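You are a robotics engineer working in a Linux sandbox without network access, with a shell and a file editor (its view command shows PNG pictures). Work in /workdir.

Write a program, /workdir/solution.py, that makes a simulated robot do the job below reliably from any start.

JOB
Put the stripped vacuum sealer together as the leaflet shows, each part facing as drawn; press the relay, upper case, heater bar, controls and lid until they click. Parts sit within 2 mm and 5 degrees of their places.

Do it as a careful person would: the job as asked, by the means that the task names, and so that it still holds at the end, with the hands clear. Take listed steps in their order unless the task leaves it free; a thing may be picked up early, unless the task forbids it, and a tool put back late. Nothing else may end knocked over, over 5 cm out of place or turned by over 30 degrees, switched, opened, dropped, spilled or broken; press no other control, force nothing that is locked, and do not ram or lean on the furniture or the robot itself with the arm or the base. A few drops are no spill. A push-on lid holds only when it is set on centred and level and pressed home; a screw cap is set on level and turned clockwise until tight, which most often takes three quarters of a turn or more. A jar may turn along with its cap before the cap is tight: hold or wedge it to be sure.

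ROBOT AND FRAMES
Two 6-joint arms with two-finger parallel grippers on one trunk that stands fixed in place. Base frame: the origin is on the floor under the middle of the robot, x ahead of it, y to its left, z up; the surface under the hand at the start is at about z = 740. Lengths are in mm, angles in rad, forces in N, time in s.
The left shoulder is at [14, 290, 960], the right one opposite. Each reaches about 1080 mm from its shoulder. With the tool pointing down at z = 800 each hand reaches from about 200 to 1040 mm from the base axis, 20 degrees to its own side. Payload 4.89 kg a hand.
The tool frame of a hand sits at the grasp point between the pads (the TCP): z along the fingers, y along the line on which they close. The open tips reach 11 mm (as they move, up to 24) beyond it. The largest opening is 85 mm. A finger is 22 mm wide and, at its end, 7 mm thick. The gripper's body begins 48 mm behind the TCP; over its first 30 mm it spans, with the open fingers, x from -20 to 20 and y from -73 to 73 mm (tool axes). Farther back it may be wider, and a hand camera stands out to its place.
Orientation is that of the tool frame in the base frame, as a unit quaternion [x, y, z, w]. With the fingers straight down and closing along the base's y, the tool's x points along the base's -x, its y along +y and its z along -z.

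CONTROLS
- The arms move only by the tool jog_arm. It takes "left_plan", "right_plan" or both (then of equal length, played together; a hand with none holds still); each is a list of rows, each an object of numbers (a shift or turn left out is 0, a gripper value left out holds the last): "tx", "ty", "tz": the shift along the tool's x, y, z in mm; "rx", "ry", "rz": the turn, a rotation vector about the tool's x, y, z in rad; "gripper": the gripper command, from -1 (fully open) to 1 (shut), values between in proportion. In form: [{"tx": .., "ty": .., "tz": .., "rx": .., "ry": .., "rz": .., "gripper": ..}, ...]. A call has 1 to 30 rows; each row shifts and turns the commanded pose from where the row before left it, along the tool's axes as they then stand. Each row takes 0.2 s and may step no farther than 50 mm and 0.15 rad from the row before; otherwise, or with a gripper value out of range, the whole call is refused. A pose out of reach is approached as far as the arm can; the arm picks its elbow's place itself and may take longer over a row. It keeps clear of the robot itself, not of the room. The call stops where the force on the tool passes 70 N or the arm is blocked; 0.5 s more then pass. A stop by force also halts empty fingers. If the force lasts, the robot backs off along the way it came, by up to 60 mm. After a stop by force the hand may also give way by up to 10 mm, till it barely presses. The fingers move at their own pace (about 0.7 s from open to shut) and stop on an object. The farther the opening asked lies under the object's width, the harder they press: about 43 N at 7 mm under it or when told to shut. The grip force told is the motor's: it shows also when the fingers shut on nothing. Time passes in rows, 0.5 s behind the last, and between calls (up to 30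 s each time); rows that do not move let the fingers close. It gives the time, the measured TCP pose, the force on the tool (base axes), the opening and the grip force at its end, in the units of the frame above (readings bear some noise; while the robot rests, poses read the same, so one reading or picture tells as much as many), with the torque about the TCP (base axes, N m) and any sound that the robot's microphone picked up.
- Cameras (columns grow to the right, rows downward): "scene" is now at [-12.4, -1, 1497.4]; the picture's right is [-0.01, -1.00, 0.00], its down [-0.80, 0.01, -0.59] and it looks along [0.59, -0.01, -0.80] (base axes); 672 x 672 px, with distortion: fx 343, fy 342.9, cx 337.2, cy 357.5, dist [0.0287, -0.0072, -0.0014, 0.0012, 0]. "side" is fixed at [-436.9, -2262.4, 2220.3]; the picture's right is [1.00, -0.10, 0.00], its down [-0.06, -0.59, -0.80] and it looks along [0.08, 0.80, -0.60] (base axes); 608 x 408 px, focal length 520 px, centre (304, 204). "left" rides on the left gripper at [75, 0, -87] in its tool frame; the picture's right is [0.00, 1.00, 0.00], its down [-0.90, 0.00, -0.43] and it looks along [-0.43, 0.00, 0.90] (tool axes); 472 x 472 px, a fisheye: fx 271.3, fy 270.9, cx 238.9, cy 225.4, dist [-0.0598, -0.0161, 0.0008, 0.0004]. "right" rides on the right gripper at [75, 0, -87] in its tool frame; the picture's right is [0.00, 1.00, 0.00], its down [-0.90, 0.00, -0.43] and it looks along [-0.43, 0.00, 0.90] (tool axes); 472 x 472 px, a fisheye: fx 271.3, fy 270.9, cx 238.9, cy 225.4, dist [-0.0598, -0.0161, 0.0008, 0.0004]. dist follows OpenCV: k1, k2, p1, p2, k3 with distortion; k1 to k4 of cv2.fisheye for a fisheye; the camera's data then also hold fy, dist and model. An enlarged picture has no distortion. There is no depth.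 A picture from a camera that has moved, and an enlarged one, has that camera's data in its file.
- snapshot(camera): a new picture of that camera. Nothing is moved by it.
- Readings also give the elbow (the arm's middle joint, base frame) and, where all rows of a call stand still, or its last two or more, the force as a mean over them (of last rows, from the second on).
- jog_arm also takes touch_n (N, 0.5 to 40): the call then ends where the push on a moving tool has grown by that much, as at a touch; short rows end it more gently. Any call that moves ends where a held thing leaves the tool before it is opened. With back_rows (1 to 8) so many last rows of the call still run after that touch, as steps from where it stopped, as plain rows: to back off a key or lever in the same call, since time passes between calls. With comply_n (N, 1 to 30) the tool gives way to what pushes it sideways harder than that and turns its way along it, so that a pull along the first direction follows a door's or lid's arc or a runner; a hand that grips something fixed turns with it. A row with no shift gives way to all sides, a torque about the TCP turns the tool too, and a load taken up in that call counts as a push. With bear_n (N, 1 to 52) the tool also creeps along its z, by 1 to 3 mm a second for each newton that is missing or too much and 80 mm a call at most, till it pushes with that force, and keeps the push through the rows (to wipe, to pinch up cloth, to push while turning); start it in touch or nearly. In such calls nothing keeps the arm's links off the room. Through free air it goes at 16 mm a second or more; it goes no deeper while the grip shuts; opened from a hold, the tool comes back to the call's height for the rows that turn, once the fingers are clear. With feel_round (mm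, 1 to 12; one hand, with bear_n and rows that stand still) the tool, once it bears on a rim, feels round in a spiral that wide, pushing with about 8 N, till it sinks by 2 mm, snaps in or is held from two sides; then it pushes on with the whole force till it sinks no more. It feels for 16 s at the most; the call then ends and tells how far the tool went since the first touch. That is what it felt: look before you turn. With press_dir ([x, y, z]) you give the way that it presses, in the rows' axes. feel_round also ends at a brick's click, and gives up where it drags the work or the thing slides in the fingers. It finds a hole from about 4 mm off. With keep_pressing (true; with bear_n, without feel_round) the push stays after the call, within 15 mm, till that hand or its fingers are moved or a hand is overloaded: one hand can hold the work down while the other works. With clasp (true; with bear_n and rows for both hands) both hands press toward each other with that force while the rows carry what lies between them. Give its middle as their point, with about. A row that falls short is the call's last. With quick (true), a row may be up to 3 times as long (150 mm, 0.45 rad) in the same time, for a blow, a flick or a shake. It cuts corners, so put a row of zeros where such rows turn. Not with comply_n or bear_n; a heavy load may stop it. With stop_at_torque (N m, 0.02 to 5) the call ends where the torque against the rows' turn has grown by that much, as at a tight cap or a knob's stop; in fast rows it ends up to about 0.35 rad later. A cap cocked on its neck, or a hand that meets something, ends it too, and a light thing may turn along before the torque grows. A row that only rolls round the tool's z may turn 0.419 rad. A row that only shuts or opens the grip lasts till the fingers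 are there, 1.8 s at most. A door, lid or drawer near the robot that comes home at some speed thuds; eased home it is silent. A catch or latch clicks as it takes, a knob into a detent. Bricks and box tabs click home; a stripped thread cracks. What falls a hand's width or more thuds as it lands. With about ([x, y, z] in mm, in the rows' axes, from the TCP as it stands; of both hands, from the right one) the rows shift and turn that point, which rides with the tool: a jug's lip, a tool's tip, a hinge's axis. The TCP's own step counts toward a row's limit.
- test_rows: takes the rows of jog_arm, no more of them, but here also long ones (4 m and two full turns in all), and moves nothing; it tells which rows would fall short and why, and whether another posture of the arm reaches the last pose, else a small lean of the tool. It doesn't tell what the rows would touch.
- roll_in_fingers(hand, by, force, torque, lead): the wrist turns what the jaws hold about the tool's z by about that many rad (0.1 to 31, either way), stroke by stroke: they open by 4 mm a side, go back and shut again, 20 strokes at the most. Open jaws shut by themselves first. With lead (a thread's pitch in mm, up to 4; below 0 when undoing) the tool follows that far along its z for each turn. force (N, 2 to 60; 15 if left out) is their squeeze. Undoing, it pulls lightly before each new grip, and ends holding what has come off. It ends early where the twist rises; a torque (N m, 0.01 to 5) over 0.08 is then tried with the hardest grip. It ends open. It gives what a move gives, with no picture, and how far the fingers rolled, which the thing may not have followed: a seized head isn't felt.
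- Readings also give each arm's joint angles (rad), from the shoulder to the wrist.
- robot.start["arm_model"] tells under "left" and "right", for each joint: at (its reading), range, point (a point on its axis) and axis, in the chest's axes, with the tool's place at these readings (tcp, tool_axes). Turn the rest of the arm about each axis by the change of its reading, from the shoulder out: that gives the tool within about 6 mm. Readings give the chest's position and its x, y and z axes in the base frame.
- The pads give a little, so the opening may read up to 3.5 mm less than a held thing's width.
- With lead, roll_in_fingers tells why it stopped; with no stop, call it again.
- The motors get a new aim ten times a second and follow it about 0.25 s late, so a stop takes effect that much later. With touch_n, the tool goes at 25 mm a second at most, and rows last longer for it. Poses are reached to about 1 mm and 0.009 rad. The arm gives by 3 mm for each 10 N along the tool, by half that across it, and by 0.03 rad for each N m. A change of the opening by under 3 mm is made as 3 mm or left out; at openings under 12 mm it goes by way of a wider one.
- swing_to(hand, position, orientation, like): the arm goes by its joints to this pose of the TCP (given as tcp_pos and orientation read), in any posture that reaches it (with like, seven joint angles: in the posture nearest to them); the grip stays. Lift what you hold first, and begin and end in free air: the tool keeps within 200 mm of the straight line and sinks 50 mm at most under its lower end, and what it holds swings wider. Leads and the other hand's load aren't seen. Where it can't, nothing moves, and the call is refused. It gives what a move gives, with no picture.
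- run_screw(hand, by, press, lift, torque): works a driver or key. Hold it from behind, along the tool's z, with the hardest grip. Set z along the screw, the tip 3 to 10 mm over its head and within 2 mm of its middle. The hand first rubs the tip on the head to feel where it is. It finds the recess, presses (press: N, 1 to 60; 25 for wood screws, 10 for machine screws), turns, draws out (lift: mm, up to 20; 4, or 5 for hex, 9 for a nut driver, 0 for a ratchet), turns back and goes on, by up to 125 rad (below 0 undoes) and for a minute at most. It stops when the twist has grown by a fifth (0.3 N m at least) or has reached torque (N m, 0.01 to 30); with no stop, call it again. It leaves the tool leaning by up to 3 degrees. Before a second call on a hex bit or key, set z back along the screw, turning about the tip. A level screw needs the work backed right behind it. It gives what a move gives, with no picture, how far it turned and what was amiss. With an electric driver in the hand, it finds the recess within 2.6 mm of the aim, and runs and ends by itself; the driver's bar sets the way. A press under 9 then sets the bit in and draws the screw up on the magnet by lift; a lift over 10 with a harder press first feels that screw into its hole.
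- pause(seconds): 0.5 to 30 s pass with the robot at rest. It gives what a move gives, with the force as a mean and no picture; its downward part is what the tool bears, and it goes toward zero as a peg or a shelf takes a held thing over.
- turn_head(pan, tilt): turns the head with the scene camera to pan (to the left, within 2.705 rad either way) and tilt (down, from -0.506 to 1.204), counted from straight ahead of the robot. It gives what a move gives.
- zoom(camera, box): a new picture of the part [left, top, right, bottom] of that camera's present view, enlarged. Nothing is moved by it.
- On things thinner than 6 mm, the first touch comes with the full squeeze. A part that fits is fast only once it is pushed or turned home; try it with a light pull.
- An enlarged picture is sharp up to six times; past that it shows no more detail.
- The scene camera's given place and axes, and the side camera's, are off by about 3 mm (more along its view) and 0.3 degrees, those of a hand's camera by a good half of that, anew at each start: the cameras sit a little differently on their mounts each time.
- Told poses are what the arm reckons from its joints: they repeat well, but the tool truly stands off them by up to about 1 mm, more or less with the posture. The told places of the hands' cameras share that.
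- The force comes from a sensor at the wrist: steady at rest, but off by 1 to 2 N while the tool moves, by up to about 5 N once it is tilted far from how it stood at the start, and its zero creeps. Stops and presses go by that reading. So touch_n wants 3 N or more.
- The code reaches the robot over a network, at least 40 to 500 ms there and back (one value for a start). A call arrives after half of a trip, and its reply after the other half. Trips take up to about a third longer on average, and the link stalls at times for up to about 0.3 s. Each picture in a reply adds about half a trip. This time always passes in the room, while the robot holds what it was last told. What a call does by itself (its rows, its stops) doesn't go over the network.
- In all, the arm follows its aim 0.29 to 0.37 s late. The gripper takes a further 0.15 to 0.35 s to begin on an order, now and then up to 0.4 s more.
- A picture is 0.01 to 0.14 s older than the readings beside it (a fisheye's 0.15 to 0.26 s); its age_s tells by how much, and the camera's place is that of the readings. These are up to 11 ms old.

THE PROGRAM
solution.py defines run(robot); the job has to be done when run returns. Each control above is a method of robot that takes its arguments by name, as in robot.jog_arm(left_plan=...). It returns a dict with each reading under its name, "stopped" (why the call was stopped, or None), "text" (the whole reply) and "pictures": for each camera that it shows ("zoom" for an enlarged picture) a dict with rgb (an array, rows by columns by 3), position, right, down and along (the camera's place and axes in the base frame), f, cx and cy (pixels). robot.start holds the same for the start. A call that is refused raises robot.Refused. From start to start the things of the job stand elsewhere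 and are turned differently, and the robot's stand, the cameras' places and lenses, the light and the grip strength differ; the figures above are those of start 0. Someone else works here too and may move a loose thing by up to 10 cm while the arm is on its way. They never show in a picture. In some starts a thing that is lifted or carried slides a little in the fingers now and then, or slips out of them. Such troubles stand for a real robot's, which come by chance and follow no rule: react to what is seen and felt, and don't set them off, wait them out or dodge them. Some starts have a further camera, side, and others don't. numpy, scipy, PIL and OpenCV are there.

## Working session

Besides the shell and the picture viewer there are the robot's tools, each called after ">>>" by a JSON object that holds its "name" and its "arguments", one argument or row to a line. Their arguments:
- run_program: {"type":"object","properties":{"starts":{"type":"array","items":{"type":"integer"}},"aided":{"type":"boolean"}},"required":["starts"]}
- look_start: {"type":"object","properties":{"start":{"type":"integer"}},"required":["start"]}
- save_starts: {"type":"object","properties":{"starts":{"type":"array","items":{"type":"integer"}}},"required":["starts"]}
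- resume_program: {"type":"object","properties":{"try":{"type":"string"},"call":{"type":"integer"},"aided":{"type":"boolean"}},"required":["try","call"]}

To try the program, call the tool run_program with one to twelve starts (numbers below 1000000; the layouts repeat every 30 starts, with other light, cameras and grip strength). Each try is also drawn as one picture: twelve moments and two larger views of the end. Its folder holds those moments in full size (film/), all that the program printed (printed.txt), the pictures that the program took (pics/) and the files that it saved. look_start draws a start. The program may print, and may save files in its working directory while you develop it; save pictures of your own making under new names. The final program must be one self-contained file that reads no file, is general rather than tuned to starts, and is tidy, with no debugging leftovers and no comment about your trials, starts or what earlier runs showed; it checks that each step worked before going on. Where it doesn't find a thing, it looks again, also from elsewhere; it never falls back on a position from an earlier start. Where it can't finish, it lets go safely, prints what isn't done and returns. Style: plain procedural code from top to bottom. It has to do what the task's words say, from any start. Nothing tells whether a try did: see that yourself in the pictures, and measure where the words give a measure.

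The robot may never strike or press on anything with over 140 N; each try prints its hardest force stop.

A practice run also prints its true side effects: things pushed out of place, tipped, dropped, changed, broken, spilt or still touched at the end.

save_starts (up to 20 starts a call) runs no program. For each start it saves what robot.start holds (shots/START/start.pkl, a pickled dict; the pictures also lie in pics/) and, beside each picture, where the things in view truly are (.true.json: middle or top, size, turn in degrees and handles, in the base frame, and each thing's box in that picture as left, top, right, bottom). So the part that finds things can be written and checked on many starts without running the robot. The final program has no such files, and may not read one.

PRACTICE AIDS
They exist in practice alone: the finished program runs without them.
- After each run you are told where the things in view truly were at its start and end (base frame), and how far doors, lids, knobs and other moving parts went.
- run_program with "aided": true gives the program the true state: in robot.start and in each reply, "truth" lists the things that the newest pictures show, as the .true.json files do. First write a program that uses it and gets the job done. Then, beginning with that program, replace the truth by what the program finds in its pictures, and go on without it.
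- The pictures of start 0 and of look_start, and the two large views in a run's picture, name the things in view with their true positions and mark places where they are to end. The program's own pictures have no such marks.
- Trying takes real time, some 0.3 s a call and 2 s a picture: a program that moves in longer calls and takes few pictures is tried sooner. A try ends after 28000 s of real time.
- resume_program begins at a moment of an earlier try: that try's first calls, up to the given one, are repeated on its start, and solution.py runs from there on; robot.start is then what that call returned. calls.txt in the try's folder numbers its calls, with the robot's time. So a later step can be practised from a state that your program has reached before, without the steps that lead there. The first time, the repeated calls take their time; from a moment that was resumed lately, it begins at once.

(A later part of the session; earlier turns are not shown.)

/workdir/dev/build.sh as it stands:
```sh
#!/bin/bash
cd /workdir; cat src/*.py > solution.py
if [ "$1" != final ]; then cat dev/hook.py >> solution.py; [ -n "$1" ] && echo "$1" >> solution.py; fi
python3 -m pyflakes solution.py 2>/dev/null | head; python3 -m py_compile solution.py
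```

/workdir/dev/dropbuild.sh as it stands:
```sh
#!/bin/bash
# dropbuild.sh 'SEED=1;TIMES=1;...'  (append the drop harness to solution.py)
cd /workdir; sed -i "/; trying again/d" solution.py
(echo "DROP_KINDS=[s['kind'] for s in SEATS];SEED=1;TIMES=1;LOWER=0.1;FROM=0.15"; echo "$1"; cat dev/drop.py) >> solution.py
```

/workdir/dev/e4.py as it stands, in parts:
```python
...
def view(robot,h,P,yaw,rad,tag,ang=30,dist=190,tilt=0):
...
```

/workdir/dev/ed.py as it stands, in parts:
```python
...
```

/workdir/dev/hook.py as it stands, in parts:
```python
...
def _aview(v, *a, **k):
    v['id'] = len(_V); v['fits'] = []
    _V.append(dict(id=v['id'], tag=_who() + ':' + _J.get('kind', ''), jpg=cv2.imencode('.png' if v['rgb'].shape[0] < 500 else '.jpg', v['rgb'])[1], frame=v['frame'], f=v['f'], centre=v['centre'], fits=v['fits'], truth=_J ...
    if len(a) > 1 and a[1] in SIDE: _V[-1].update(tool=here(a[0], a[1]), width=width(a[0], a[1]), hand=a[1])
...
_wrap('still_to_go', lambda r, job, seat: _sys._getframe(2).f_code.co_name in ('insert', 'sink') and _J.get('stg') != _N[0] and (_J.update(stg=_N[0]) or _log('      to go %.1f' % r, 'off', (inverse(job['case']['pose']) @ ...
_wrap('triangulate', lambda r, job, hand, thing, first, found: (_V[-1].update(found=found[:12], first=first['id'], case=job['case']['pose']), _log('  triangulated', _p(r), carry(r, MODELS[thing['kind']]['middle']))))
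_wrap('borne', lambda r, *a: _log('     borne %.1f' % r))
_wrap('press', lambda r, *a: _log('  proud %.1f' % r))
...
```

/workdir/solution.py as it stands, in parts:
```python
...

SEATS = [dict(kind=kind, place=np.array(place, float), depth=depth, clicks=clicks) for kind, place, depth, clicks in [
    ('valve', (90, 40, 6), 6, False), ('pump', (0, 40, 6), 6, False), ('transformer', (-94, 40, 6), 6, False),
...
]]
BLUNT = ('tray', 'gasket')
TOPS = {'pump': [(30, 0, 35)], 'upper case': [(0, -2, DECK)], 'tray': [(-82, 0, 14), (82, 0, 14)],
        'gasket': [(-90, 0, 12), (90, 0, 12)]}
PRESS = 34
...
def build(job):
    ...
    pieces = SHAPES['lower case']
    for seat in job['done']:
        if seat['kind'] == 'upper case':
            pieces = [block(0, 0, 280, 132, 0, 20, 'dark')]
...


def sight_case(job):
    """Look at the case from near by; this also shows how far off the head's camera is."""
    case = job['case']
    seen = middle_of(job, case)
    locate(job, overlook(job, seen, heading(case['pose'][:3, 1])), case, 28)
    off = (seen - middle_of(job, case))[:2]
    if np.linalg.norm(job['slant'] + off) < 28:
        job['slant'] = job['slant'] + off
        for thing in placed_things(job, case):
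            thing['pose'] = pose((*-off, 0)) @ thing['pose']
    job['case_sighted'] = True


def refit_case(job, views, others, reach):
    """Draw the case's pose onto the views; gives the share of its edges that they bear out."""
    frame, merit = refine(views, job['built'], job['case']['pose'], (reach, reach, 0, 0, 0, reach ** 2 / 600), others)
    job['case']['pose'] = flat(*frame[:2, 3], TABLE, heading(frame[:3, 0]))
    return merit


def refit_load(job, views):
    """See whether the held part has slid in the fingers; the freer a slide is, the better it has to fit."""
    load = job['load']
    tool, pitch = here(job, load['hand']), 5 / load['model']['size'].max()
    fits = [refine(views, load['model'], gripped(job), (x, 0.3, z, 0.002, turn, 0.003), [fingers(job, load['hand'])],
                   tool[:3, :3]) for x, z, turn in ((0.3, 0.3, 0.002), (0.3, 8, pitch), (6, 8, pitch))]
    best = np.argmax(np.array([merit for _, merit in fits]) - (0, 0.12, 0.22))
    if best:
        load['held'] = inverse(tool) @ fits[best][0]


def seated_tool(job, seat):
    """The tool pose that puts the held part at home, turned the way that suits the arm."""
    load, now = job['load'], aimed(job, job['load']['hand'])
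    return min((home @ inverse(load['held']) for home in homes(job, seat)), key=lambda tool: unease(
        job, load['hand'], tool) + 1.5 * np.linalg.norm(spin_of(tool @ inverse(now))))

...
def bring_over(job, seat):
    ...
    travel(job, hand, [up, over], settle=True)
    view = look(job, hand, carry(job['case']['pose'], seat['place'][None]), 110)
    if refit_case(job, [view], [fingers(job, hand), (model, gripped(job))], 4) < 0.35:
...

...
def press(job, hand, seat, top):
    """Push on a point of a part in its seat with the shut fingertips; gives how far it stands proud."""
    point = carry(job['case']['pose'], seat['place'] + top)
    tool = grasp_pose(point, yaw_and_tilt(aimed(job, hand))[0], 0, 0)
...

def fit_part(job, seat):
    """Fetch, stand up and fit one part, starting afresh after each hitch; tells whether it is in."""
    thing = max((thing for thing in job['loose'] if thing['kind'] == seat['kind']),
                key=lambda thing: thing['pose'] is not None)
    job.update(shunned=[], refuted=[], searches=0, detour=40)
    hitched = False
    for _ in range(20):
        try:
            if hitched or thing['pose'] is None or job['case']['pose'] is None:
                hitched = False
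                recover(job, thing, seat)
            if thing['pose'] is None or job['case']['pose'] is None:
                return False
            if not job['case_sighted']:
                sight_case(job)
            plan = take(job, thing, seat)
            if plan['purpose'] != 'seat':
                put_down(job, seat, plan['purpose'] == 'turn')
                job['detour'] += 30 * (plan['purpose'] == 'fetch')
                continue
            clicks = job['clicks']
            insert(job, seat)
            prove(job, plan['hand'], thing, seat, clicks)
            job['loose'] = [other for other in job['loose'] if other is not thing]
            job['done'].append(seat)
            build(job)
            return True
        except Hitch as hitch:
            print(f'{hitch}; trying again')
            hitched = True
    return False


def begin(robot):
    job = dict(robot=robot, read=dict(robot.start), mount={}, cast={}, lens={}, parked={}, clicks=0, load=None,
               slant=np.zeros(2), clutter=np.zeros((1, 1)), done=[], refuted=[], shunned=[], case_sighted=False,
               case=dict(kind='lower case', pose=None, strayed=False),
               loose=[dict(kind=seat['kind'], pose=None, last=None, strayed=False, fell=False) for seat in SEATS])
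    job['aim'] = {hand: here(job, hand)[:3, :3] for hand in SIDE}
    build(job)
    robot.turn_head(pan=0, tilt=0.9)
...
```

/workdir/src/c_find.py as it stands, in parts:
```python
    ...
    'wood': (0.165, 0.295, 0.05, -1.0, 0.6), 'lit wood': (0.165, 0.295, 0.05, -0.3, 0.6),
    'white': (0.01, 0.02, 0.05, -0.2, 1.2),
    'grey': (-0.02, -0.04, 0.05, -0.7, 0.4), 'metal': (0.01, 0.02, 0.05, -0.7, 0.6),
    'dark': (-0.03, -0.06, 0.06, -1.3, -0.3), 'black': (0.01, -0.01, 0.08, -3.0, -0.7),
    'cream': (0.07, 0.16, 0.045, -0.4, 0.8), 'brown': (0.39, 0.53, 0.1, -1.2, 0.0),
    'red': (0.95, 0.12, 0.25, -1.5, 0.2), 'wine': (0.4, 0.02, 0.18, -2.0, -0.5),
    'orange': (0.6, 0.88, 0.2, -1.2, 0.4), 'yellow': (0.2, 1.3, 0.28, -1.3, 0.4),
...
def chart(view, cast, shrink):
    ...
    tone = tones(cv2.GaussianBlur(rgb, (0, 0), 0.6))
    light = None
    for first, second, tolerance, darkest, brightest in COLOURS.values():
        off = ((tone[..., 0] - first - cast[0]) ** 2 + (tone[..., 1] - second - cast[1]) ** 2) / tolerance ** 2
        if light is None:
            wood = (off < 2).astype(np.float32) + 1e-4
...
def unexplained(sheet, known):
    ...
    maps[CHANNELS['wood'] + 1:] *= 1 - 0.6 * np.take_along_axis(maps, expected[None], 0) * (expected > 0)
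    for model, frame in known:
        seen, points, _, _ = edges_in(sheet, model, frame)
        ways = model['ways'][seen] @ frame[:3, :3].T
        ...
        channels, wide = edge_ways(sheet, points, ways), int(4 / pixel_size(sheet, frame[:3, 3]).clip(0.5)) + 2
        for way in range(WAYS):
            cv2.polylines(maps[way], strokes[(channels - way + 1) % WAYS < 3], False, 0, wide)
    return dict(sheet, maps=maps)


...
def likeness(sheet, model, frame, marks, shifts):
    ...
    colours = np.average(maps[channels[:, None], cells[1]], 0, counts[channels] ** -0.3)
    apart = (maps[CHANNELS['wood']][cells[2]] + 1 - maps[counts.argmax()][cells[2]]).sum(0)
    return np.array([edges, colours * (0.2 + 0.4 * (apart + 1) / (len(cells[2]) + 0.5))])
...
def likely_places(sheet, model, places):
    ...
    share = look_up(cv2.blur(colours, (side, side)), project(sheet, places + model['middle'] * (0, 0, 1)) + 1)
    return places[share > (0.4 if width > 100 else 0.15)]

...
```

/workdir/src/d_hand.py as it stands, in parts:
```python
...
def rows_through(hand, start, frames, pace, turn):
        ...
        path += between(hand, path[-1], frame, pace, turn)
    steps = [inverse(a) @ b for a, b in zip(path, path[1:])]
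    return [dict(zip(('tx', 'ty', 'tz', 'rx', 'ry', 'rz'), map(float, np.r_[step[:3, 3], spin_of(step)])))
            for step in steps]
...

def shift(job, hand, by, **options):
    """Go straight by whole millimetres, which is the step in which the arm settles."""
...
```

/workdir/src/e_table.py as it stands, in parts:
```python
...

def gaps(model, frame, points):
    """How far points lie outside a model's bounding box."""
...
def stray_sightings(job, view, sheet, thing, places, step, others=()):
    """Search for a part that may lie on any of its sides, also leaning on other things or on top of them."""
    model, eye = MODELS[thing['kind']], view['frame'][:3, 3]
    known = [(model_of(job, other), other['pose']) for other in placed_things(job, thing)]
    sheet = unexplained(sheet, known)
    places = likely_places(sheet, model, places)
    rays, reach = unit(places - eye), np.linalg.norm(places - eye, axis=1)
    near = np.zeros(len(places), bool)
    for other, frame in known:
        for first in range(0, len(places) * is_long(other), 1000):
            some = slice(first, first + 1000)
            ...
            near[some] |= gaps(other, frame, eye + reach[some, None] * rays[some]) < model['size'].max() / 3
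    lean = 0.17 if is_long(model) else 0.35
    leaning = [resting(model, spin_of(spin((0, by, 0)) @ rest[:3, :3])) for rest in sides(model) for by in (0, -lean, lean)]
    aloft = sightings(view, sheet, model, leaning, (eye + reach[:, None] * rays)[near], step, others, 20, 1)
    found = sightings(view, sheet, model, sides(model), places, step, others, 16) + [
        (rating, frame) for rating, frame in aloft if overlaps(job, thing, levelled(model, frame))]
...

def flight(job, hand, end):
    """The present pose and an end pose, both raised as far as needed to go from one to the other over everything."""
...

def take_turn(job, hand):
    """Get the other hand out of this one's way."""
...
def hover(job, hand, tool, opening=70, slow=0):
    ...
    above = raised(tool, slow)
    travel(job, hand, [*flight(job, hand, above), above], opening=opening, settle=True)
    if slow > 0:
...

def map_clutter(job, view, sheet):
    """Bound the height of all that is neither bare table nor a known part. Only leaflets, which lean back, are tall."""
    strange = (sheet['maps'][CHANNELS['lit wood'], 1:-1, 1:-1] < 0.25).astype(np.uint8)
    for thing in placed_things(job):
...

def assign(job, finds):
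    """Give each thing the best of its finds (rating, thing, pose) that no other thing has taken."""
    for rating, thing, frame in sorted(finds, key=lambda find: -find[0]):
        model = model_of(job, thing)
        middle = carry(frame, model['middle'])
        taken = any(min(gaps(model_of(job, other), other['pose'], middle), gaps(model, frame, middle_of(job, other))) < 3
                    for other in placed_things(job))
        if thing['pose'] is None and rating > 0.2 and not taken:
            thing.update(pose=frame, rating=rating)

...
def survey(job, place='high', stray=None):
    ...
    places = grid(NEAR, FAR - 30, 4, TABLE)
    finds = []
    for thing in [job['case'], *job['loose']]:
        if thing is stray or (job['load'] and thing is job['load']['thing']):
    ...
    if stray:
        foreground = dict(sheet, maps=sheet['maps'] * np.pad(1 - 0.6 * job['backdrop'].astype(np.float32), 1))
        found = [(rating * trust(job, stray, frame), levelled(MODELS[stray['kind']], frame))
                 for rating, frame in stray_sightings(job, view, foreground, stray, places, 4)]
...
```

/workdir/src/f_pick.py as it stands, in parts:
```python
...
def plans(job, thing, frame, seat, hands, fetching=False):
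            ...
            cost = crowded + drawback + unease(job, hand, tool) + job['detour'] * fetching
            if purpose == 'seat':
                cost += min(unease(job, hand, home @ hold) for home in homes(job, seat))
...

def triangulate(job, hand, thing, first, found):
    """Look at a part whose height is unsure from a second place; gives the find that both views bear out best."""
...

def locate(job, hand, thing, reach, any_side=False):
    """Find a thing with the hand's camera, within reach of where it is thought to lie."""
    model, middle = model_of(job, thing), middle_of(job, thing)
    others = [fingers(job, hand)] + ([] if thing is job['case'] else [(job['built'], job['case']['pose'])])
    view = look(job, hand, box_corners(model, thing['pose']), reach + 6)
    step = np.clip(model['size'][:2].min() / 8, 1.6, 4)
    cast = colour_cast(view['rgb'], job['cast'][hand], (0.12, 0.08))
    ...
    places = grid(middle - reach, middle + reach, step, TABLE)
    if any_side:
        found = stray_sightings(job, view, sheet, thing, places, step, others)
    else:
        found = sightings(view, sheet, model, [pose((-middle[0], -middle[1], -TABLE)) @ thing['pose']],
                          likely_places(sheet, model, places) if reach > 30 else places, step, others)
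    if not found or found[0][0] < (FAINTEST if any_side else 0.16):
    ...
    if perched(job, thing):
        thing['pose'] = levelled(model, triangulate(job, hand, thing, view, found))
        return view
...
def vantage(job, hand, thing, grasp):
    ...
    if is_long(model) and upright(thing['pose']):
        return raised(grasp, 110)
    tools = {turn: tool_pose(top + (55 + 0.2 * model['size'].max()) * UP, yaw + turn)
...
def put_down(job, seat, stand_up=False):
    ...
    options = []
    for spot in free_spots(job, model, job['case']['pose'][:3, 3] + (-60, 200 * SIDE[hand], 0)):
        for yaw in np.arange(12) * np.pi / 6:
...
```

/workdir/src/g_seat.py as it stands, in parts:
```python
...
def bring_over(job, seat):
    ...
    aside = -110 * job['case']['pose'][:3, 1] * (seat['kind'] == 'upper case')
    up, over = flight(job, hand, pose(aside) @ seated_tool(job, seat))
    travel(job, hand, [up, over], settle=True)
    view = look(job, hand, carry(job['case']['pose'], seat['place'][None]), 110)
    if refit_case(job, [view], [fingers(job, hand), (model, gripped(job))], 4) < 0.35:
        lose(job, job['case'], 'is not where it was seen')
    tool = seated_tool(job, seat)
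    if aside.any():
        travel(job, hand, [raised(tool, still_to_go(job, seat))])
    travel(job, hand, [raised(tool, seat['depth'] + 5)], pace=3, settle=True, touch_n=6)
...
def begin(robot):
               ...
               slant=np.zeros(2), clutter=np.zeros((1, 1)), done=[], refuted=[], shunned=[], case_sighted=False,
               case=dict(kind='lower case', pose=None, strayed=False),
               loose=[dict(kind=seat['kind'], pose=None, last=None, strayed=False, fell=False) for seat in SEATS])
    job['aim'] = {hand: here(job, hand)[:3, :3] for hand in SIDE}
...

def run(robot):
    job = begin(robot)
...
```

```bash
cd /workdir/dev; cat > /tmp/e2.py <<'EOF'
from ed import *
# colours
sub(C,"'white': (0.01, 0.02, 0.05, -0.2, 1.2)","'white': (0.01, 0.035, 0.06, -0.2, 1.2)")
sub(C,"'metal': (0.01, 0.02, 0.05, -0.7, 0.6)","'metal': (0.01, 0.04, 0.055, -0.7, 0.6)")
sub(C,"'dark': (-0.03, -0.06, 0.06, -1.3, -0.3)","'dark': (-0.03, -0.04, 0.065, -1.3, -0.3)")
sub(C,"'wine': (0.4, 0.02, 0.18, -2.0, -0.5)","'wine': (0.75, 0.1, 0.3, -2.5, -0.5)")
sub(C,"'brown': (0.39, 0.53, 0.1, -1.2, 0.0)","'brown': (0.37, 0.47, 0.1, -1.2, 0.0)")
between(C,"    light = None\n","        if light is None:",'''    glare = np.clip((rgb.max(-1) - 238) / 70, 0, 0.2)
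    light = None
    for first, second, tolerance, darkest, brightest in COLOURS.values():
        hue = np.array([first + cast[0], second + cast[1]], np.float32)
        way = unit(hue)
        bleached = np.clip((hue - tone[..., :2]) @ way, 0, np.minimum(glare, hue @ way))
        off = ((tone[..., :2] - hue + bleached[..., None] * way) ** 2).sum(-1) / tolerance ** 2
''')
sub(C,"    return places[share > (0.4 if width > 100 else 0.15)]","    return places[share > np.clip(0.5 * share.max(), 0.06, 0.4 if width > 100 else 0.15)]")
sub(F,"""        found = sightings(view, sheet, model, [pose((-middle[0], -middle[1], -TABLE)) @ thing['pose']],
                          likely_places(sheet, model, places) if reach > 30 else places, step, others)""",
"""        found = sightings(view, sheet, model, [pose((-middle[0], -middle[1], -TABLE)) @ thing['pose']], places, step, others)""")
# rows that are never too long
between(D,"    steps = [inverse(a) @ b","    return [dict(zip(",'''    steps = []
    for step in (inverse(a) @ b for a, b in zip(path, path[1:])):
        count = int(np.linalg.norm(spin_of(step)) / (1.1 * turn)) + 1
        shares = [pose(share * step[:3, 3], spin(share * spin_of(step))) for share in np.linspace(0, 1, count + 1)]
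        steps += [inverse(a) @ b for a, b in zip(shares, shares[1:])]
''')
sub(D,"def shift(job, hand, by",'''def in_reach(job, hand, frames):
    rows = rows_through(hand, aimed(job, hand), frames, 90, 0.3)
    return 'fall short' not in job['robot'].test_rows(**{hand + '_plan': rows[:30]})['text']


def shift(job, hand, by''')
between(T,"def flight(","def take_turn",'''def flight(job, hand, end, then=()):
    """Poses that lead over everything to above an end pose: straight, or else by a place where the arm turns easily."""
    start, roomy = aimed(job, hand), np.array([540, 220 * SIDE[hand], end[2, 3]])
    drawn_in = pose(30 * unit((roomy - start[:3, 3]) * (1, 1, 0))) @ start
    for stops in ([start, end], [drawn_in, pose(roomy, start[:3, :3]), pose(roomy, end[:3, :3]), end]):
        level = max(safe_height(job, hand, frame) for a, b in zip(stops, stops[1:])
                    for frame in [a, *between(hand, a, b, 25, 0.25)])
        path = [raised(frame, max(level - frame[2, 3], 0)) for frame in stops]
        if in_reach(job, hand, [*path, *then]):
            return path
    job['shunned'].append((hand, end))
    raise Hitch(f'the {hand} hand cannot get there')


def park(job, hand, place):
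    if job['parked'].get(hand) != place:
        x, y, z = PARKS[place]
        end = tool_pose((x, SIDE[hand] * y, z), 0)
        *path, over = flight(job, hand, tool_pose((*end[:2, 3], TABLE + 200), 0))
        part_way = pose((*(0.6 * path[-1][:2, 3] + 0.4 * end[:2, 3]), max(path[-1][2, 3], over[2, 3])), path[-1][:3, :3])
        travel(job, hand, [*path, part_way, end], opening=None if holding(job, hand) else 70, settle=True)
        job['parked'][hand] = place


''')
sub(T,"[*flight(job, hand, above), above]","[*flight(job, hand, above, [tool]), above]")
sub(G,"""    up, over = flight(job, hand, pose(aside) @ seated_tool(job, seat))
    travel(job, hand, [up, over], settle=True)
""","""    tool = seated_tool(job, seat)
    travel(job, hand, flight(job, hand, pose(aside) @ tool, [tool]), settle=True)
""")
sub(F,"        return raised(grasp, 110)","        return tool_pose(grasp[:3, 3] + 110 * UP, yaw)")
# the case keeps its exact pose
sub(T,"    finds = []\n    for thing in [job['case']","    finds, known = [], job['case']['pose']\n    for thing in [job['case']")
sub(T,"""    assign(job, finds)
    if stray:""","""    assign(job, finds)
    seen = job['case']['pose']
    if known is not None and (stray if seen is None else alike(job['built'], known, seen, 8)):
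        job['case']['pose'] = known
    else:
        job['case_sighted'] = False
    if stray:""")
sub(T,"    map_clutter(job, view, sheet)\n    job['case_sighted'] = False\n","    map_clutter(job, view, sheet)\n")
sub(F,"job['case']['pose'][:3, 3] + (-60, 200 * SIDE[hand], 0)):","(460, 180 * SIDE[hand], TABLE)) + thing['first']:")
sub(F,"            if purpose == 'seat':","            if purpose == 'seat' and job['case']['pose'] is not None:")
sub(G,"last=None, strayed=False","last=None, first=[], strayed=False")
sub(T,"            thing.update(pose=frame, rating=rating)","            thing.update(pose=frame, rating=rating, first=thing['first'] or [np.r_[middle[:2], TABLE]])")
sub(G,"case=dict(kind='lower case', pose=None, strayed=False)","case=dict(kind='lower case', pose=None, first=[], strayed=False)")
EOF
python3 -c "import sys;sys.path.insert(0,'.');exec(open('/tmp/e2.py').read())"
cat > b1.py <<'EOF'
# two-view benchmark of perched parts: b1.py RUN[,RUN] [kinds]
import lib
from p1 import *
G_=lib.__dict__
def cases(pats,kinds=None):
  for d in sorted(x for p in pats.split(',') for x in glob.glob(f'/workdir/runs/{p}*')):
    run=d.split('/')[-1];L=load(run);V=L['views']
    for e2 in V:
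        if 'first' not in e2: continue
        e=V[e2['first']];kind=e['tag'].split(':')[1]
        if kinds and kind not in kinds: continue
        call=max(c for c in L['states'] if c<=e['call']);j=job_at(run,call);j['refuted']=[];j['case']['pose']=e2['case']
        sv=[x for x in V[:e['id']] if 'things' in x][-1]
        if sv['done']==e['done']:
            ps=list(sv['things'])
            for t in j['loose']:
                k=[n for n,(a,b) in enumerate(ps) if a==t['kind']];t['pose']=ps.pop(k[0])[1] if k else None
        tr=[t for t in (e['truth'] or [])+(e2['truth'] or []) if NM.get(t['name'])==kind]
        v=view_of(e);mid=carry(e2['found'][0][1],MODELS[kind]['middle'])
        th=min([t for t in j['loose'] if t['kind']==kind],key=lambda t:1e9 if t['pose'] is None else np.linalg.norm(middle_of(j,t)-mid))
        if th['pose'] is None or np.linalg.norm(middle_of(j,th)-mid)>45: th['pose']=e2['found'][0][1]
        th['strayed']=True
        yield run,e,e2,j,th,min(tr,key=lambda t:np.linalg.norm(t['centre']-mid)) if tr else None
if __name__=='__main__':
  bad=0;n=0
  for run,e,e2,j,th,tr in cases(sys.argv[1],sys.argv[2].split(',') if len(sys.argv)>2 else None):
    vs=[view_of(e),view_of(e2)];tools=[e['tool']];model=MODELS[th['kind']];out=[]
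    G_['look']=lambda *a:vs.pop(0)
    G_['fingers']=lambda *a:(hand_model(e['width']),tools[-1])
    G_['aimed']=lambda *a:tools[-1]
    G_['unease']=G_['safe_height']=lambda *a:0
    G_['travel']=lambda *a,**k:tools.append(e2['tool'])
    G_['study']=lambda *a:[view_of(e)]
    _p=G_.setdefault('_perched',perched)
    _r=G_.setdefault('_ranked',G_.get('ranked'));keep=[]
    if _r: G_['ranked']=lambda *a:(keep.extend(_r(*a)),keep)[1]
    t0=time.time()
    try: locate(j,e['hand'],th,45,True);res=''
    except Hitch as h: res=str(h)[-16:]
    def d(f):
        c=box_corners(model,f);m=c.mean(0)
        return (np.linalg.norm(m[:2]-tr['centre'][:2]),m[2]-tr['centre'][2],np.degrees(np.arccos(f[2,2].clip(-1,1)))) if tr else (0,m[2],np.degrees(np.arccos(f[2,2].clip(-1,1))))
    err=d(th['pose']) if th['pose'] is not None else (99,99,0);ok=not tr or (err[0]<4 and abs(err[1])<4);bad+=not ok;n+=1
    print(run[:3]+run[9:],e['id'],th['kind'],'tilt',tr and tr['tilt'],'ok ' if ok else 'BAD','d%.0f z%.0f t%.0f'%err,res,'|',' '.join('%.0f(%.0f,%.0f,%.0f)'%(100*x,*d(f)) for x,f in keep[:4]),'%.0fs'%(time.time()-t0),flush=True)
  print(bad,'bad of',n)
EOF
python3 b1.py 021
```

```text
0210 89 filter tilt 90 ok  d1 z-0 t90  |  2s
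0210 128 board tilt 0 ok  d1 z0 t0  |  6s
0212 31 pump tilt 0 ok  d1 z2 t0  |  7s
0212 47 transformer tilt 0 BAD d5 z3 t90  |  5s
0212 55 transformer tilt 0 BAD d99 z99 t0 here it was seen |  4s
0212 80 transformer tilt 0 ok  d0 z0 t0  |  5s
0212 121 filter tilt 90 ok  d2 z-0 t90  |  2s
0212 144 relay tilt 0 ok  d0 z-1 t0  |  2s
0214 39 transformer tilt 90 BAD d4 z-3 t90  |  5s
0214 57 pipe tilt 90 ok  d1 z1 t90  |  5s
0214 78 filter tilt 0 ok  d1 z0 t0  |  1s
0214 124 board tilt 0 ok  d2 z2 t180  |  4s
0215 34 pump tilt 5 ok  d1 z2 t0  |  6s
0215 50 transformer tilt 0 BAD d4 z11 t90  |  5s
0215 58 transformer tilt 0 BAD d27 z0 t180  |  5s
5 bad of 15
```

```bash
cd /workdir/dev; cat > /tmp/e3.py <<'EOF'
from ed import *
sub(C,"""        for way in range(WAYS):
            cv2.polylines(maps[way], strokes[(channels - way + 1) % WAYS < 3], False, 0, wide)
    return dict(sheet, maps=maps)""","""        for way in range(WAYS):
            cv2.polylines(kept[way], strokes[(channels - way + 1) % WAYS < 3], False, 0.45, wide)
    maps[:WAYS] *= kept
    return dict(sheet, maps=maps)""")
sub(C,"""    for model, frame in known:
        seen, points, _, _""","""    kept = np.ones_like(maps[:WAYS])
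    for model, frame in known:
        seen, points, _, _""")
sub(C,"maps[counts.argmax()][cells[2]])","maps[np.flatnonzero(counts)[:, None, None], cells[2]].max(0))")
between(F,"def triangulate(","def locate(",'''def ranked(job, thing, views, sheet, frames, others):
    """Fit poses of a part to two views, freely along the first one's line of sight: (rating, pose), the best first."""
    model, eye, fits = MODELS[thing['kind']], views[0]['frame'][:3, 3], []
    for frame in frames:
        axes = Rotation.align_vectors([unit(carry(frame, model['middle']) - eye)], [-UP])[0].as_matrix()
        frame, merit = refine(views, model, frame, (2.5, 2.5, 18, 0.08, 0.08, 0.05), others, axes)
        colours = likeness(sheet, model, frame, stencil(model, frame, eye, others), np.zeros((1, 3)))[1, 0]
        fits.append((merit * colours ** 0.7, frame))
    return sorted(fits, key=lambda entry: -entry[0])


def triangulate(job, hand, thing, first, sheet, frames):
    """Look at a part whose height is unsure from a second place; gives the pose that both views bear out best."""
    model, before = MODELS[thing['kind']], fingers(job, hand)
    aside = min((pose(s * 45 * unit(before[1][:3, 1] * (1, 1, 0)) + 10 * UP) @ aimed(job, hand) for s in (-1, 1)),
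                key=lambda tool: unease(job, hand, tool) + safe_height(job, hand, tool))
    travel(job, hand, [aside], settle=True)
    second = look(job, hand, box_corners(model, thing['pose']), 30)
    near_home = [home for seat in SEATS if seat['kind'] == thing['kind'] for home in homes(job, seat)[:1]
                 if gaps(model, home, middle_of(job, thing)) < 25]
    others = [before, fingers(job, hand), (job['built'], job['case']['pose'])]
    return ranked(job, thing, [first, second], sheet, frames + near_home, others)[0][1]


''')
sub(F,"levelled(model, triangulate(job, hand, thing, view, found))","levelled(model, triangulate(job, hand, thing, view, sheet, [expected, *(frame for _, frame in found[:10])]))")
sub(F,"    model, middle = model_of(job, thing), middle_of(job, thing)\n    others = [fingers","    model, middle, expected = model_of(job, thing), middle_of(job, thing), thing['pose']\n    others = [fingers")
sub(F,"    step = np.clip(model['size'][:2].min() / 8, 1.6, 4)","    step = np.clip(model['size'][:2].min() / 8, 1.6, 2.6 if any_side and model['size'][1] < 50 else 4)")
sub(F,"""    if any_side:
        found = stray_sightings""","""    if any_side:
        sheet = unexplained(sheet, known_shapes(job, thing))
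        found = stray_sightings""")
sub(T,"""    model, eye = MODELS[thing['kind']], view['frame'][:3, 3]
    known = [(model_of(job, other), other['pose']) for other in placed_things(job, thing)]
    sheet = unexplained(sheet, known)
""","""    model, eye = MODELS[thing['kind']], view['frame'][:3, 3]
""")
sub(T,"    for other, frame in known:\n","    for other, frame in known_shapes(job, thing):\n")
sub(T,"def gaps(model,",'''def known_shapes(job, but):
    return [(model_of(job, thing), thing['pose']) for thing in placed_things(job, but)]


def gaps(model,''')
sub(T,"        foreground = dict(sheet, maps=sheet['maps'] * np.pad(1 - 0.6 * job['backdrop'].astype(np.float32), 1))\n",
"        foreground = unexplained(sheet, known_shapes(job, stray))\n        foreground['maps'] *= np.pad(1 - 0.6 * job['backdrop'], 1)\n")
between(T,"    lean = 0.17","    aloft =",'''    lean = 0.17 if is_long(model) else 0.35
    leans = [(0, 0, 0), (0, -lean, 0), (0, lean, 0)] + [(-0.2, 0, 0), (0.2, 0, 0)] * (len(sides(model)) == 1)
    leaning = [resting(model, spin_of(spin(by) @ rest[:3, :3])) for rest in sides(model) for by in leans]
''')
sub(H,"lambda r, job, hand, thing, first, found: (_V[-1].update(found=found[:12],","lambda r, job, hand, thing, first, sheet, frames: (_V[-1].update(expected=frames[0], found=[(0, r)],")
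sub('dev/b1.py',"        th['strayed']=True\n","        th['strayed']=True;th['pose']=e2.get('expected',th['pose'])\n")
EOF
python3 -c "import sys;sys.path.insert(0,'.');exec(open('/tmp/e3.py').read())"; python3 b1.py 021
```

```text
0210 89 filter tilt 90 ok  d1 z-0 t90  | 37(1,-0,90) 35(1,-0,90) 23(1,2,85) 18(6,-9,95) 2s
0210 128 board tilt 0 BAD d1 z-14 t180  | 56(1,-14,178) 55(1,-14,178) 55(1,-14,178) 43(1,0,0) 10s
0212 31 pump tilt 0 ok  d1 z2 t0  | 29(1,2,3) 29(1,2,3) 29(1,2,3) 28(1,1,2) 11s
0212 47 transformer tilt 0 ok  d1 z0 t0  | 24(1,0,2) 24(1,-0,2) 24(1,-0,2) 22(2,4,4) 9s
0212 55 transformer tilt 0 ok  d0 z0 t0  | 24(0,0,2) 24(0,0,2) 23(0,0,2) 21(4,-4,23) 8s
0212 80 transformer tilt 0 ok  d0 z0 t0  | 26(0,0,0) 26(0,0,0) 26(0,0,0) 18(5,0,89) 8s
0212 121 filter tilt 90 ok  d2 z0 t90  | 58(2,0,90) 53(2,-0,90) 32(1,-7,88) 31(2,-9,94) 3s
0212 144 relay tilt 0 ok  d0 z-1 t0  | 58(0,-1,0) 58(0,-1,1) 58(0,-1,0) 49(0,-0,90) 3s
0214 39 transformer tilt 90 ok  d1 z0 t90  | 26(1,0,93) 26(1,0,93) 25(1,0,93) 25(1,1,90) 9s
0214 57 pipe tilt 90 ok  d1 z1 t90  | 80(1,1,91) 80(1,1,91) 80(1,1,91) 79(1,1,91) 5s
0214 78 filter tilt 0 ok  d1 z0 t0  | 61(1,0,2) 59(1,0,2) 58(1,0,1) 28(1,-12,87) 3s
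0214 124 board tilt 0 BAD d0 z-13 t180  | 64(0,-13,179) 64(0,-13,178) 53(0,1,0) 50(0,-5,169) 9s
0215 34 pump tilt 5 ok  d1 z2 t0  | 29(1,2,4) 29(1,2,4) 29(1,2,4) 29(1,2,4) 10s
0215 50 transformer tilt 0 ok  d1 z-0 t0  | 28(1,-0,2) 28(1,-0,2) 28(1,1,2) 28(1,0,2) 9s
0215 58 transformer tilt 0 ok  d1 z1 t0  | 25(1,1,0) 25(1,1,0) 22(6,10,18) 19(3,15,94) 9s
2 bad of 15
```

```bash
cd /workdir/dev; cat > /tmp/e4.py <<'EOF'
from ed import *
between(F,"def ranked(","def triangulate(",'''def misfit(job, thing, frame):
    """How far a part at a pose would sink into or float over what is under it."""
    model, known = MODELS[thing['kind']], known_shapes(job, thing)
    points = carry(frame, model['points'])
    gap = min(points[:, 2].min() - TABLE, *(true_gaps(other, place, points).min() for other, place in known))
    return max(-gap, min(gap, *(true_gaps(model, frame, carry(place, other['points'])).min() for other, place in known)))


def ranked(job, thing, views, sheet, frames, others):
    """Fit poses of a part to two views, freely along the first one's line of sight: (rating, pose), the best first."""
    model, eye, fits = MODELS[thing['kind']], views[0]['frame'][:3, 3], []
    for frame in frames:
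        axes = Rotation.align_vectors([unit(carry(frame, model['middle']) - eye)], [-UP])[0].as_matrix()
        frame, merit = refine(views, model, frame, (2.5, 2.5, 18, 0.08, 0.08, 0.05), others, axes)
        colours = likeness(sheet, model, frame, stencil(model, frame, eye, others), np.zeros((1, 3)))[1, 0]
        edges = model['weight'][in_sight(model, frame, eye, others)].sum()
        fits.append((merit * colours ** 0.7 * edges ** 0.2 / max(misfit(job, thing, frame) / 2, 1) ** 0.5, frame))
    return sorted(fits, key=lambda entry: -entry[0])


''')
sub(F,"frames + near_home, others)[0][1]","frames + near_home, others)[0][1]")
sub(F,"    return ranked(job, thing, [first, second], sheet, frames + near_home, others)[0][1]\n",
"""    distinct = [frame for n, frame in enumerate(frames) if not any(alike(model, frame, other, 4) for other in frames[:n])]
    return ranked(job, thing, [first, second], sheet, near_home + distinct[:10], others)[0][1]
""")
sub(F,"found[:10])]","found)]")
EOF
python3 -c "import sys;sys.path.insert(0,'.');exec(open('/tmp/e4.py').read())"; python3 b1.py 021
```

```text
0210 89 filter tilt 90 ok  d1 z-0 t90  | 79(1,-0,90) 54(1,2,85) 35(11,5,77) 30(10,2,95) 2s
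0210 128 board tilt 0 ok  d1 z0 t0  | 129(1,0,0) 128(1,0,0) 128(1,0,1) 80(1,-14,178) 10s
0212 31 pump tilt 0 ok  d1 z2 t0  | 81(1,2,3) 80(1,2,3) 80(1,2,3) 78(1,2,4) 10s
0212 47 transformer tilt 0 BAD d5 z11 t0  | 57(5,11,17) 55(1,0,2) 54(1,-0,2) 52(2,4,4) 9s
0212 55 transformer tilt 0 ok  d0 z0 t0  | 57(0,0,2) 57(0,0,2) 56(0,0,2) 42(5,-3,87) 8s
0212 80 transformer tilt 0 ok  d0 z0 t0  | 63(0,0,0) 62(0,0,0) 62(0,0,0) 44(0,3,8) 9s
0212 121 filter tilt 90 ok  d2 z0 t90  | 131(2,0,90) 120(2,-0,90) 67(1,-0,87) 59(2,7,3) 3s
0212 144 relay tilt 0 ok  d0 z-1 t0  | 113(0,-1,1) 113(0,-1,0) 101(0,-0,90) 100(0,-1,90) 3s
0214 39 transformer tilt 90 ok  d1 z0 t90  | 65(1,0,93) 65(1,0,93) 65(1,0,93) 63(1,1,90) 9s
0214 57 pipe tilt 90 ok  d1 z1 t90  | 208(1,1,91) 138(3,-10,91) 136(1,1,89) 124(2,-11,91) 5s
0214 78 filter tilt 0 ok  d1 z0 t0  | 122(1,0,2) 118(1,0,2) 116(1,0,1) 56(2,-1,91) 3s
0214 124 board tilt 0 ok  d0 z1 t0  | 163(0,1,0) 101(0,-5,169) 71(0,-13,179) 69(0,-13,178) 9s
0215 34 pump tilt 5 ok  d1 z2 t0  | 81(1,2,4) 80(1,2,4) 80(1,2,4) 79(1,2,4) 10s
0215 50 transformer tilt 0 ok  d1 z-0 t0  | 65(1,-0,2) 64(1,-0,2) 64(1,1,2) 63(1,-0,2) 7s
0215 58 transformer tilt 0 BAD d6 z10 t0  | 58(6,10,18) 57(1,1,0) 57(1,1,0) 50(3,15,94) 7s
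2 bad of 15
```

```bash
cd /workdir/dev; cat > /tmp/e5.py <<'EOF'
from ed import *
sub(F,"""        fits.append((merit * colours ** 0.7 * edges ** 0.2 / max(misfit(job, thing, frame) / 2, 1) ** 0.5, frame))""",
"""        likely = np.abs(frame[2, :3]).max() / max(misfit(job, thing, frame) / 2, 1) ** 0.5
        fits.append((merit * colours ** 0.7 * edges ** 0.1 * likely, frame))""")
# inspection before a cover goes on, and an orderly end
between(G,"def run(robot):",None,'''def inspect(job):
    """Before a cover goes on: see that the parts which lie loose under it are still in their seats."""
    for seat in [seat for seat in job['done'] if not seat['clicks']]:
        model, home = MODELS[seat['kind']], homes(job, seat)[-1]
        if seat['kind'] in job['hidden']:
            continue


def run(robot):
    job = begin(robot)
    for seat in SEATS:
        if not fit_part(job, seat):
            break
    for hand in SIDE:
        park(job, hand, 'aside')
    missing = [seat['kind'] for seat in SEATS[len(job['done']):]]
    print('Not fitted: ' + ', '.join(missing) if missing else 'The sealer is put together.')
''')
EOF
python3 -c "import sys;sys.path.insert(0,'.');exec(open('/tmp/e5.py').read())"; python3 b1.py 021 transformer,board,relay
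cat > /tmp/d.py <<'EOF'
import sys; sys.path.insert(0,'/workdir/dev')
from a2 import *
# can loose seated parts be verified from the head view / from the overlook view?
for run in ('021_start0','021_start2','020_start7','020_start2','021_start4'):
    L=load(run);V=L['views'];j=job_at(run,18)
    for e in V:
        if not (e['tag'].startswith('locate') and e['fits'] and e['fits'][0][0]=='built' and V[e['id']-1]['fits']==[] and e['done']>=4): continue
        if e['done']==7 and run!='021_start0': continue
        case=max(e['fits'],key=lambda f:f[3])[2];v=view_of(e);bm=built(e['done']);oth=[(hand_model(e['width']),e['tool']),(bm,case)]
        sheet=chart(v,j['cast'][e['hand']],1);o=[]
        for s in SEATS[:e['done']]:
            m=MODELS[s['kind']];f=case@pose(s['place']);k=stencil(m,f,v['frame'][:3,3],oth)
            o.append('%s %d:%.0f/%.0f/%.0f'%(s['kind'][:4],len(k['on']),100*fit([v],m,f,(.5,.5,.5,.005,.005,.005),(.6,.4),oth)[1],*(100*likeness(sheet,m,f,k,np.zeros((1,3))).ravel())))
        print(run,e['id'],' '.join(o))
EOF
python3 /tmp/d.py
```

```text
0210 128 board tilt 0 ok  d1 z0 t0  | 75(1,0,0) 74(1,0,0) 74(1,0,1) 58(1,-14,178) 9s
0212 47 transformer tilt 0 ok  d1 z0 t0  | 36(1,0,2) 36(1,-0,2) 34(2,4,4) 34(5,11,17) 7s
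0212 55 transformer tilt 0 ok  d0 z0 t0  | 37(0,0,2) 37(0,0,2) 36(0,0,2) 26(5,1,87) 7s
0212 80 transformer tilt 0 ok  d0 z0 t0  | 41(0,0,0) 40(0,0,0) 40(0,0,0) 28(0,3,8) 8s
0212 144 relay tilt 0 ok  d0 z-1 t0  | 81(0,-1,1) 81(0,-1,0) 70(0,-0,90) 69(0,-1,90) 3s
0214 39 transformer tilt 90 ok  d1 z0 t90  | 41(1,0,93) 41(1,0,93) 41(1,0,93) 39(1,1,90) 8s
0214 124 board tilt 0 ok  d0 z1 t0  | 93(0,1,0) 70(0,-5,169) 52(0,-13,179) 51(0,-13,178) 8s
0215 50 transformer tilt 0 ok  d1 z-0 t0  | 43(1,-0,2) 42(1,-0,2) 42(1,1,2) 42(1,-0,2) 8s
0215 58 transformer tilt 0 ok  d1 z1 t0  | 37(1,1,0) 37(1,1,0) 34(6,10,18) 31(3,15,94) 9s
0 bad of 9
021_start0 71 valv 23:67/61/30 pump 56:69/73/18 tran 53:56/62/22 pipe 30:94/80/52
021_start0 82 valv 43:62/51/13 pump 66:79/71/32 tran 70:54/61/37 pipe 35:86/75/54
021_start0 108 valv 24:71/67/36 pump 59:70/72/19 tran 54:59/64/23 pipe 31:23/25/3 filt 40:96/86/47
021_start0 126 valv 22:75/65/37 pump 57:73/74/19 tran 54:58/66/22 pipe 30:18/23/3 filt 41:93/87/48 rela 42:80/66/44
021_start0 139 valv 23:79/66/39 pump 57:70/74/19 tran 54:60/63/22 pipe 30:20/24/3 filt 41:91/88/48 rela 42:85/67/43 boar 70:66/53/23
021_start2 112 valv 44:71/64/27 pump 66:81/79/40 tran 70:53/68/37 pipe 36:82/78/57
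021_start2 119 valv 43:77/61/26 pump 66:84/77/41 tran 69:51/64/37 pipe 35:81/77/60
021_start2 142 valv 43:71/60/25 pump 66:83/74/40 tran 70:55/67/36 pipe 37:81/77/59 filt 46:92/92/35
021_start2 163 valv 43:67/62/26 pump 66:81/78/41 tran 70:56/67/37 pipe 35:79/77/57 filt 46:92/87/32 rela 44:86/75/45
020_start7 56 valv 24:55/46/31 pump 59:68/61/29 tran 53:74/67/23 pipe 31:91/78/51
020_start2 65 valv 0:0/0/0 pump 0:0/0/0 tran 1:0/0/0 pipe 1:0/0/0 filt 0:0/0/0 rela 0:0/0/0 boar 6:0/0/0 uppe 70:78/85/82
020_start2 141 valv 0:0/0/0 pump 0:0/0/0 tran 1:0/0/0 pipe 1:0/0/0 filt 0:0/0/0 rela 0:0/0/0 boar 0:0/0/0 uppe 70:86/87/83 tray 70:87/77/54
021_start4 76 valv 42:79/67/24 pump 67:84/81/40 tran 69:69/73/33 pipe 36:91/84/61
021_start4 102 valv 42:83/71/29 pump 66:86/82/40 tran 70:70/71/33 pipe 36:89/82/60 filt 45:93/95/43
021_start4 122 valv 43:81/69/26 pump 66:84/78/39 tran 70:68/74/33 pipe 36:90/82/60 filt 46:92/92/44 rela 44:88/85/43
```

```bash
cd /workdir/dev; cat > /tmp/e6.py <<'EOF'
from ed import *
sub(G,"place=np.array(place, float), depth","place=place, depth")
sub(G,"seat['place'][None]","[seat['place']]")
sub(G,"seat['place'] + top","np.add(seat['place'], top)")
sub(G,"    for seat in job['done']:\n        if seat['kind'] == 'upper case':","    for seat in sorted(job['done'], key=SEATS.index):\n        if seat['kind'] == 'upper case':")
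sub(G,"BLUNT = ('tray', 'gasket')\n","BLUNT = ('tray', 'gasket')\nCOVERS = ('upper case', 'lid')\n")
between(G,"def sight_case(","def refit_case",'''def sight_case(job):
    """Look at the case from near by, which also shows how far off the head's camera is. Gives the hand and its view."""
    case = job['case']
    seen = middle_of(job, case)
    hand = overlook(job, seen, heading(case['pose'][:3, 1]))
    view = locate(job, hand, case, 28)
    off = (seen - middle_of(job, case))[:2]
    if not job['case_sighted'] and np.linalg.norm(job['slant'] + off) < 28:
        job['slant'] = job['slant'] + off
        for thing in placed_things(job, case):
            thing['pose'] = pose((*-off, 0)) @ thing['pose']
    job['case_sighted'] = True
    return hand, view


def new_thing(kind):
    return dict(kind=kind, pose=None, first=[], last=None, strayed=False, fell=False)


def all_in_place(job):
    """See whether the parts that lie loose in their seats are still there; those that are not count as lost."""
    hand, view = sight_case(job)
    others, gone = [fingers(job, hand), (job['built'], job['case']['pose'])], []
    usual = refit_case(job, [view], others[:1], 1)
    for seat in job['done']:
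        model, home = MODELS[seat['kind']], homes(job, seat)[-1]
        if (not seat['clicks'] and len(edges_in(view, model, home, others)[0]) > 20
                and fit([view], model, home, (0.5, 0.5, 0.5, 0.005, 0.005, 0.005), (0.6, 0.4), others)[1] < 0.5 * usual):
            gone.append(seat)
            job['loose'].append(dict(new_thing(seat['kind']), last=home[:3, 3], fell=True))
    job.update(done=[seat for seat in job['done'] if seat not in gone], disturbed=False)
    build(job)
    return not gone


''')
between(G,"def fit_part(",None,'''def fit_part(job, seat):
    """Fetch, stand up and fit one part, starting afresh after each hitch; tells whether the job can go on."""
    thing = max((thing for thing in job['loose'] if thing['kind'] == seat['kind']),
                key=lambda thing: thing['pose'] is not None)
    job.update(shunned=[], refuted=[], searches=0, detour=40)
    hitched = False
    for _ in range(24):
        try:
            if hitched or thing['pose'] is None or job['case']['pose'] is None:
                hitched = False
                recover(job, thing, seat)
            if thing['pose'] is None or job['case']['pose'] is None:
                return False
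            if not job['case_sighted']:
                sight_case(job)
            if seat['kind'] in COVERS and job['disturbed'] and not perched(job, thing) and not all_in_place(job):
                return True
            plan = take(job, thing, seat)
            if plan['purpose'] != 'seat':
                put_down(job, seat, plan['purpose'] == 'turn')
                job['detour'] += 30 * (plan['purpose'] == 'fetch')
                continue
            clicks = job['clicks']
            insert(job, seat)
            prove(job, plan['hand'], thing, seat, clicks)
            job['loose'] = [other for other in job['loose'] if other is not thing]
            job['done'].append(seat)
            build(job)
            return True
        except (Hitch, job['robot'].Refused) as hitch:
            print(f'{hitch}; trying again')
            job['disturbed'] = hitched = True
    return False


def begin(job):
    """Get the arms out of the way, check the cameras and find the parts."""
    build(job)
    job['robot'].turn_head(pan=0, tilt=0.9)
    for hand in SIDE:
        park(job, hand, 'high')
        calibrate(job, hand)
    job['lens']['scene'] = job['robot'].snapshot(camera='scene')['pictures']['scene']
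    survey(job)


def finish(job):
    """Put down what is still held and take the hands clear."""
    for _ in range(4):
        try:
            if job['load']:
                put_down(job, to_do(job)[0])
            for hand in SIDE:
                park(job, hand, 'aside')
            return
        except (Hitch, job['robot'].Refused) as hitch:
            print(f'{hitch}; trying again')


def to_do(job):
    return [seat for seat in SEATS if seat not in job['done']]


def run(robot):
    job = dict(robot=robot, read=dict(robot.start), mount={}, cast={}, lens={}, parked={}, clicks=0, load=None,
               slant=np.zeros(2), clutter=np.zeros((1, 1)), done=[], refuted=[], shunned=[], disturbed=False,
               case=new_thing('lower case'), case_sighted=False, loose=[new_thing(seat['kind']) for seat in SEATS])
    job['aim'] = {hand: here(job, hand)[:3, :3] for hand in SIDE}
    try:
        begin(job)
        for _ in range(len(SEATS) + 6):
            if not to_do(job) or not fit_part(job, to_do(job)[0]):
                break
    except (Hitch, robot.Refused) as hitch:
        print(hitch)
    finish(job)
    missing = ', '.join(seat['kind'] for seat in to_do(job))
    print(f'Not fitted: {missing}' if missing else 'The sealer is put together.')
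''')
sub(H,"_wrap('borne',","_wrap('all_in_place', lambda r, job: _log('  HITCH? all in place', r))\n_wrap('borne',")
sub(H,"+ ':' + _J.get('kind', '')","+ ':' + _J.get('kind', '')")
EOF
python3 -c "import sys;sys.path.insert(0,'.');exec(open('/tmp/e6.py').read())"; cat res.py; cd ..;  bash dev/build.sh; bash dev/dropbuild.sh 'SEED=2;DROP_KINDS=[s["kind"] for s in SEATS[7:]]'; python3 -m py_compile solution.py
```

```text
# usage: res.py RUN CALL [extra.py ...]  -> solution.py that resumes from the saved job state
import sys,glob,pickle,base64,zlib,subprocess,numpy as np
run,call=sys.argv[1],int(sys.argv[2])
S=pickle.load(open(glob.glob(f'/workdir/runs/{run}*')[0]+'/log.pkl','rb'))['states']
st=pickle.loads(S[call])
for k,l in st['lens'].items(): st['lens'][k]=dict(l,rgb=l['rgb'].shape)
b=base64.b64encode(zlib.compress(pickle.dumps(st))).decode()
extra=f'''
import base64 as _b64, zlib as _zl
def begin(robot):
    job = _pk.loads(_zl.decompress(_b64.b64decode("{b}")))
    for l in job['lens'].values(): l['rgb'] = np.zeros(l['rgb'], np.uint8)
    job.update(robot=robot, read=dict(robot.start), done=SEATS[:len(job['done'])])
    _N[0] = {call}
    for k, v in globals().get('DEFAULTS', {{}}).items(): job.setdefault(k, v)
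    for t in [job['case'], *job['loose']]: t.setdefault('strayed', False); t.setdefault('last', None); t.setdefault('fell', False)
    build(job)
    return job
'''+''.join(open(f).read() for f in sys.argv[3:])
subprocess.run(['/workdir/dev/build.sh'])
open('/workdir/solution.py','a').write(extra)
print(sorted(S))Sorry: IndentationError: expected an indented block after 'except' statement on line 1834 (solution.py, line 1837)
```

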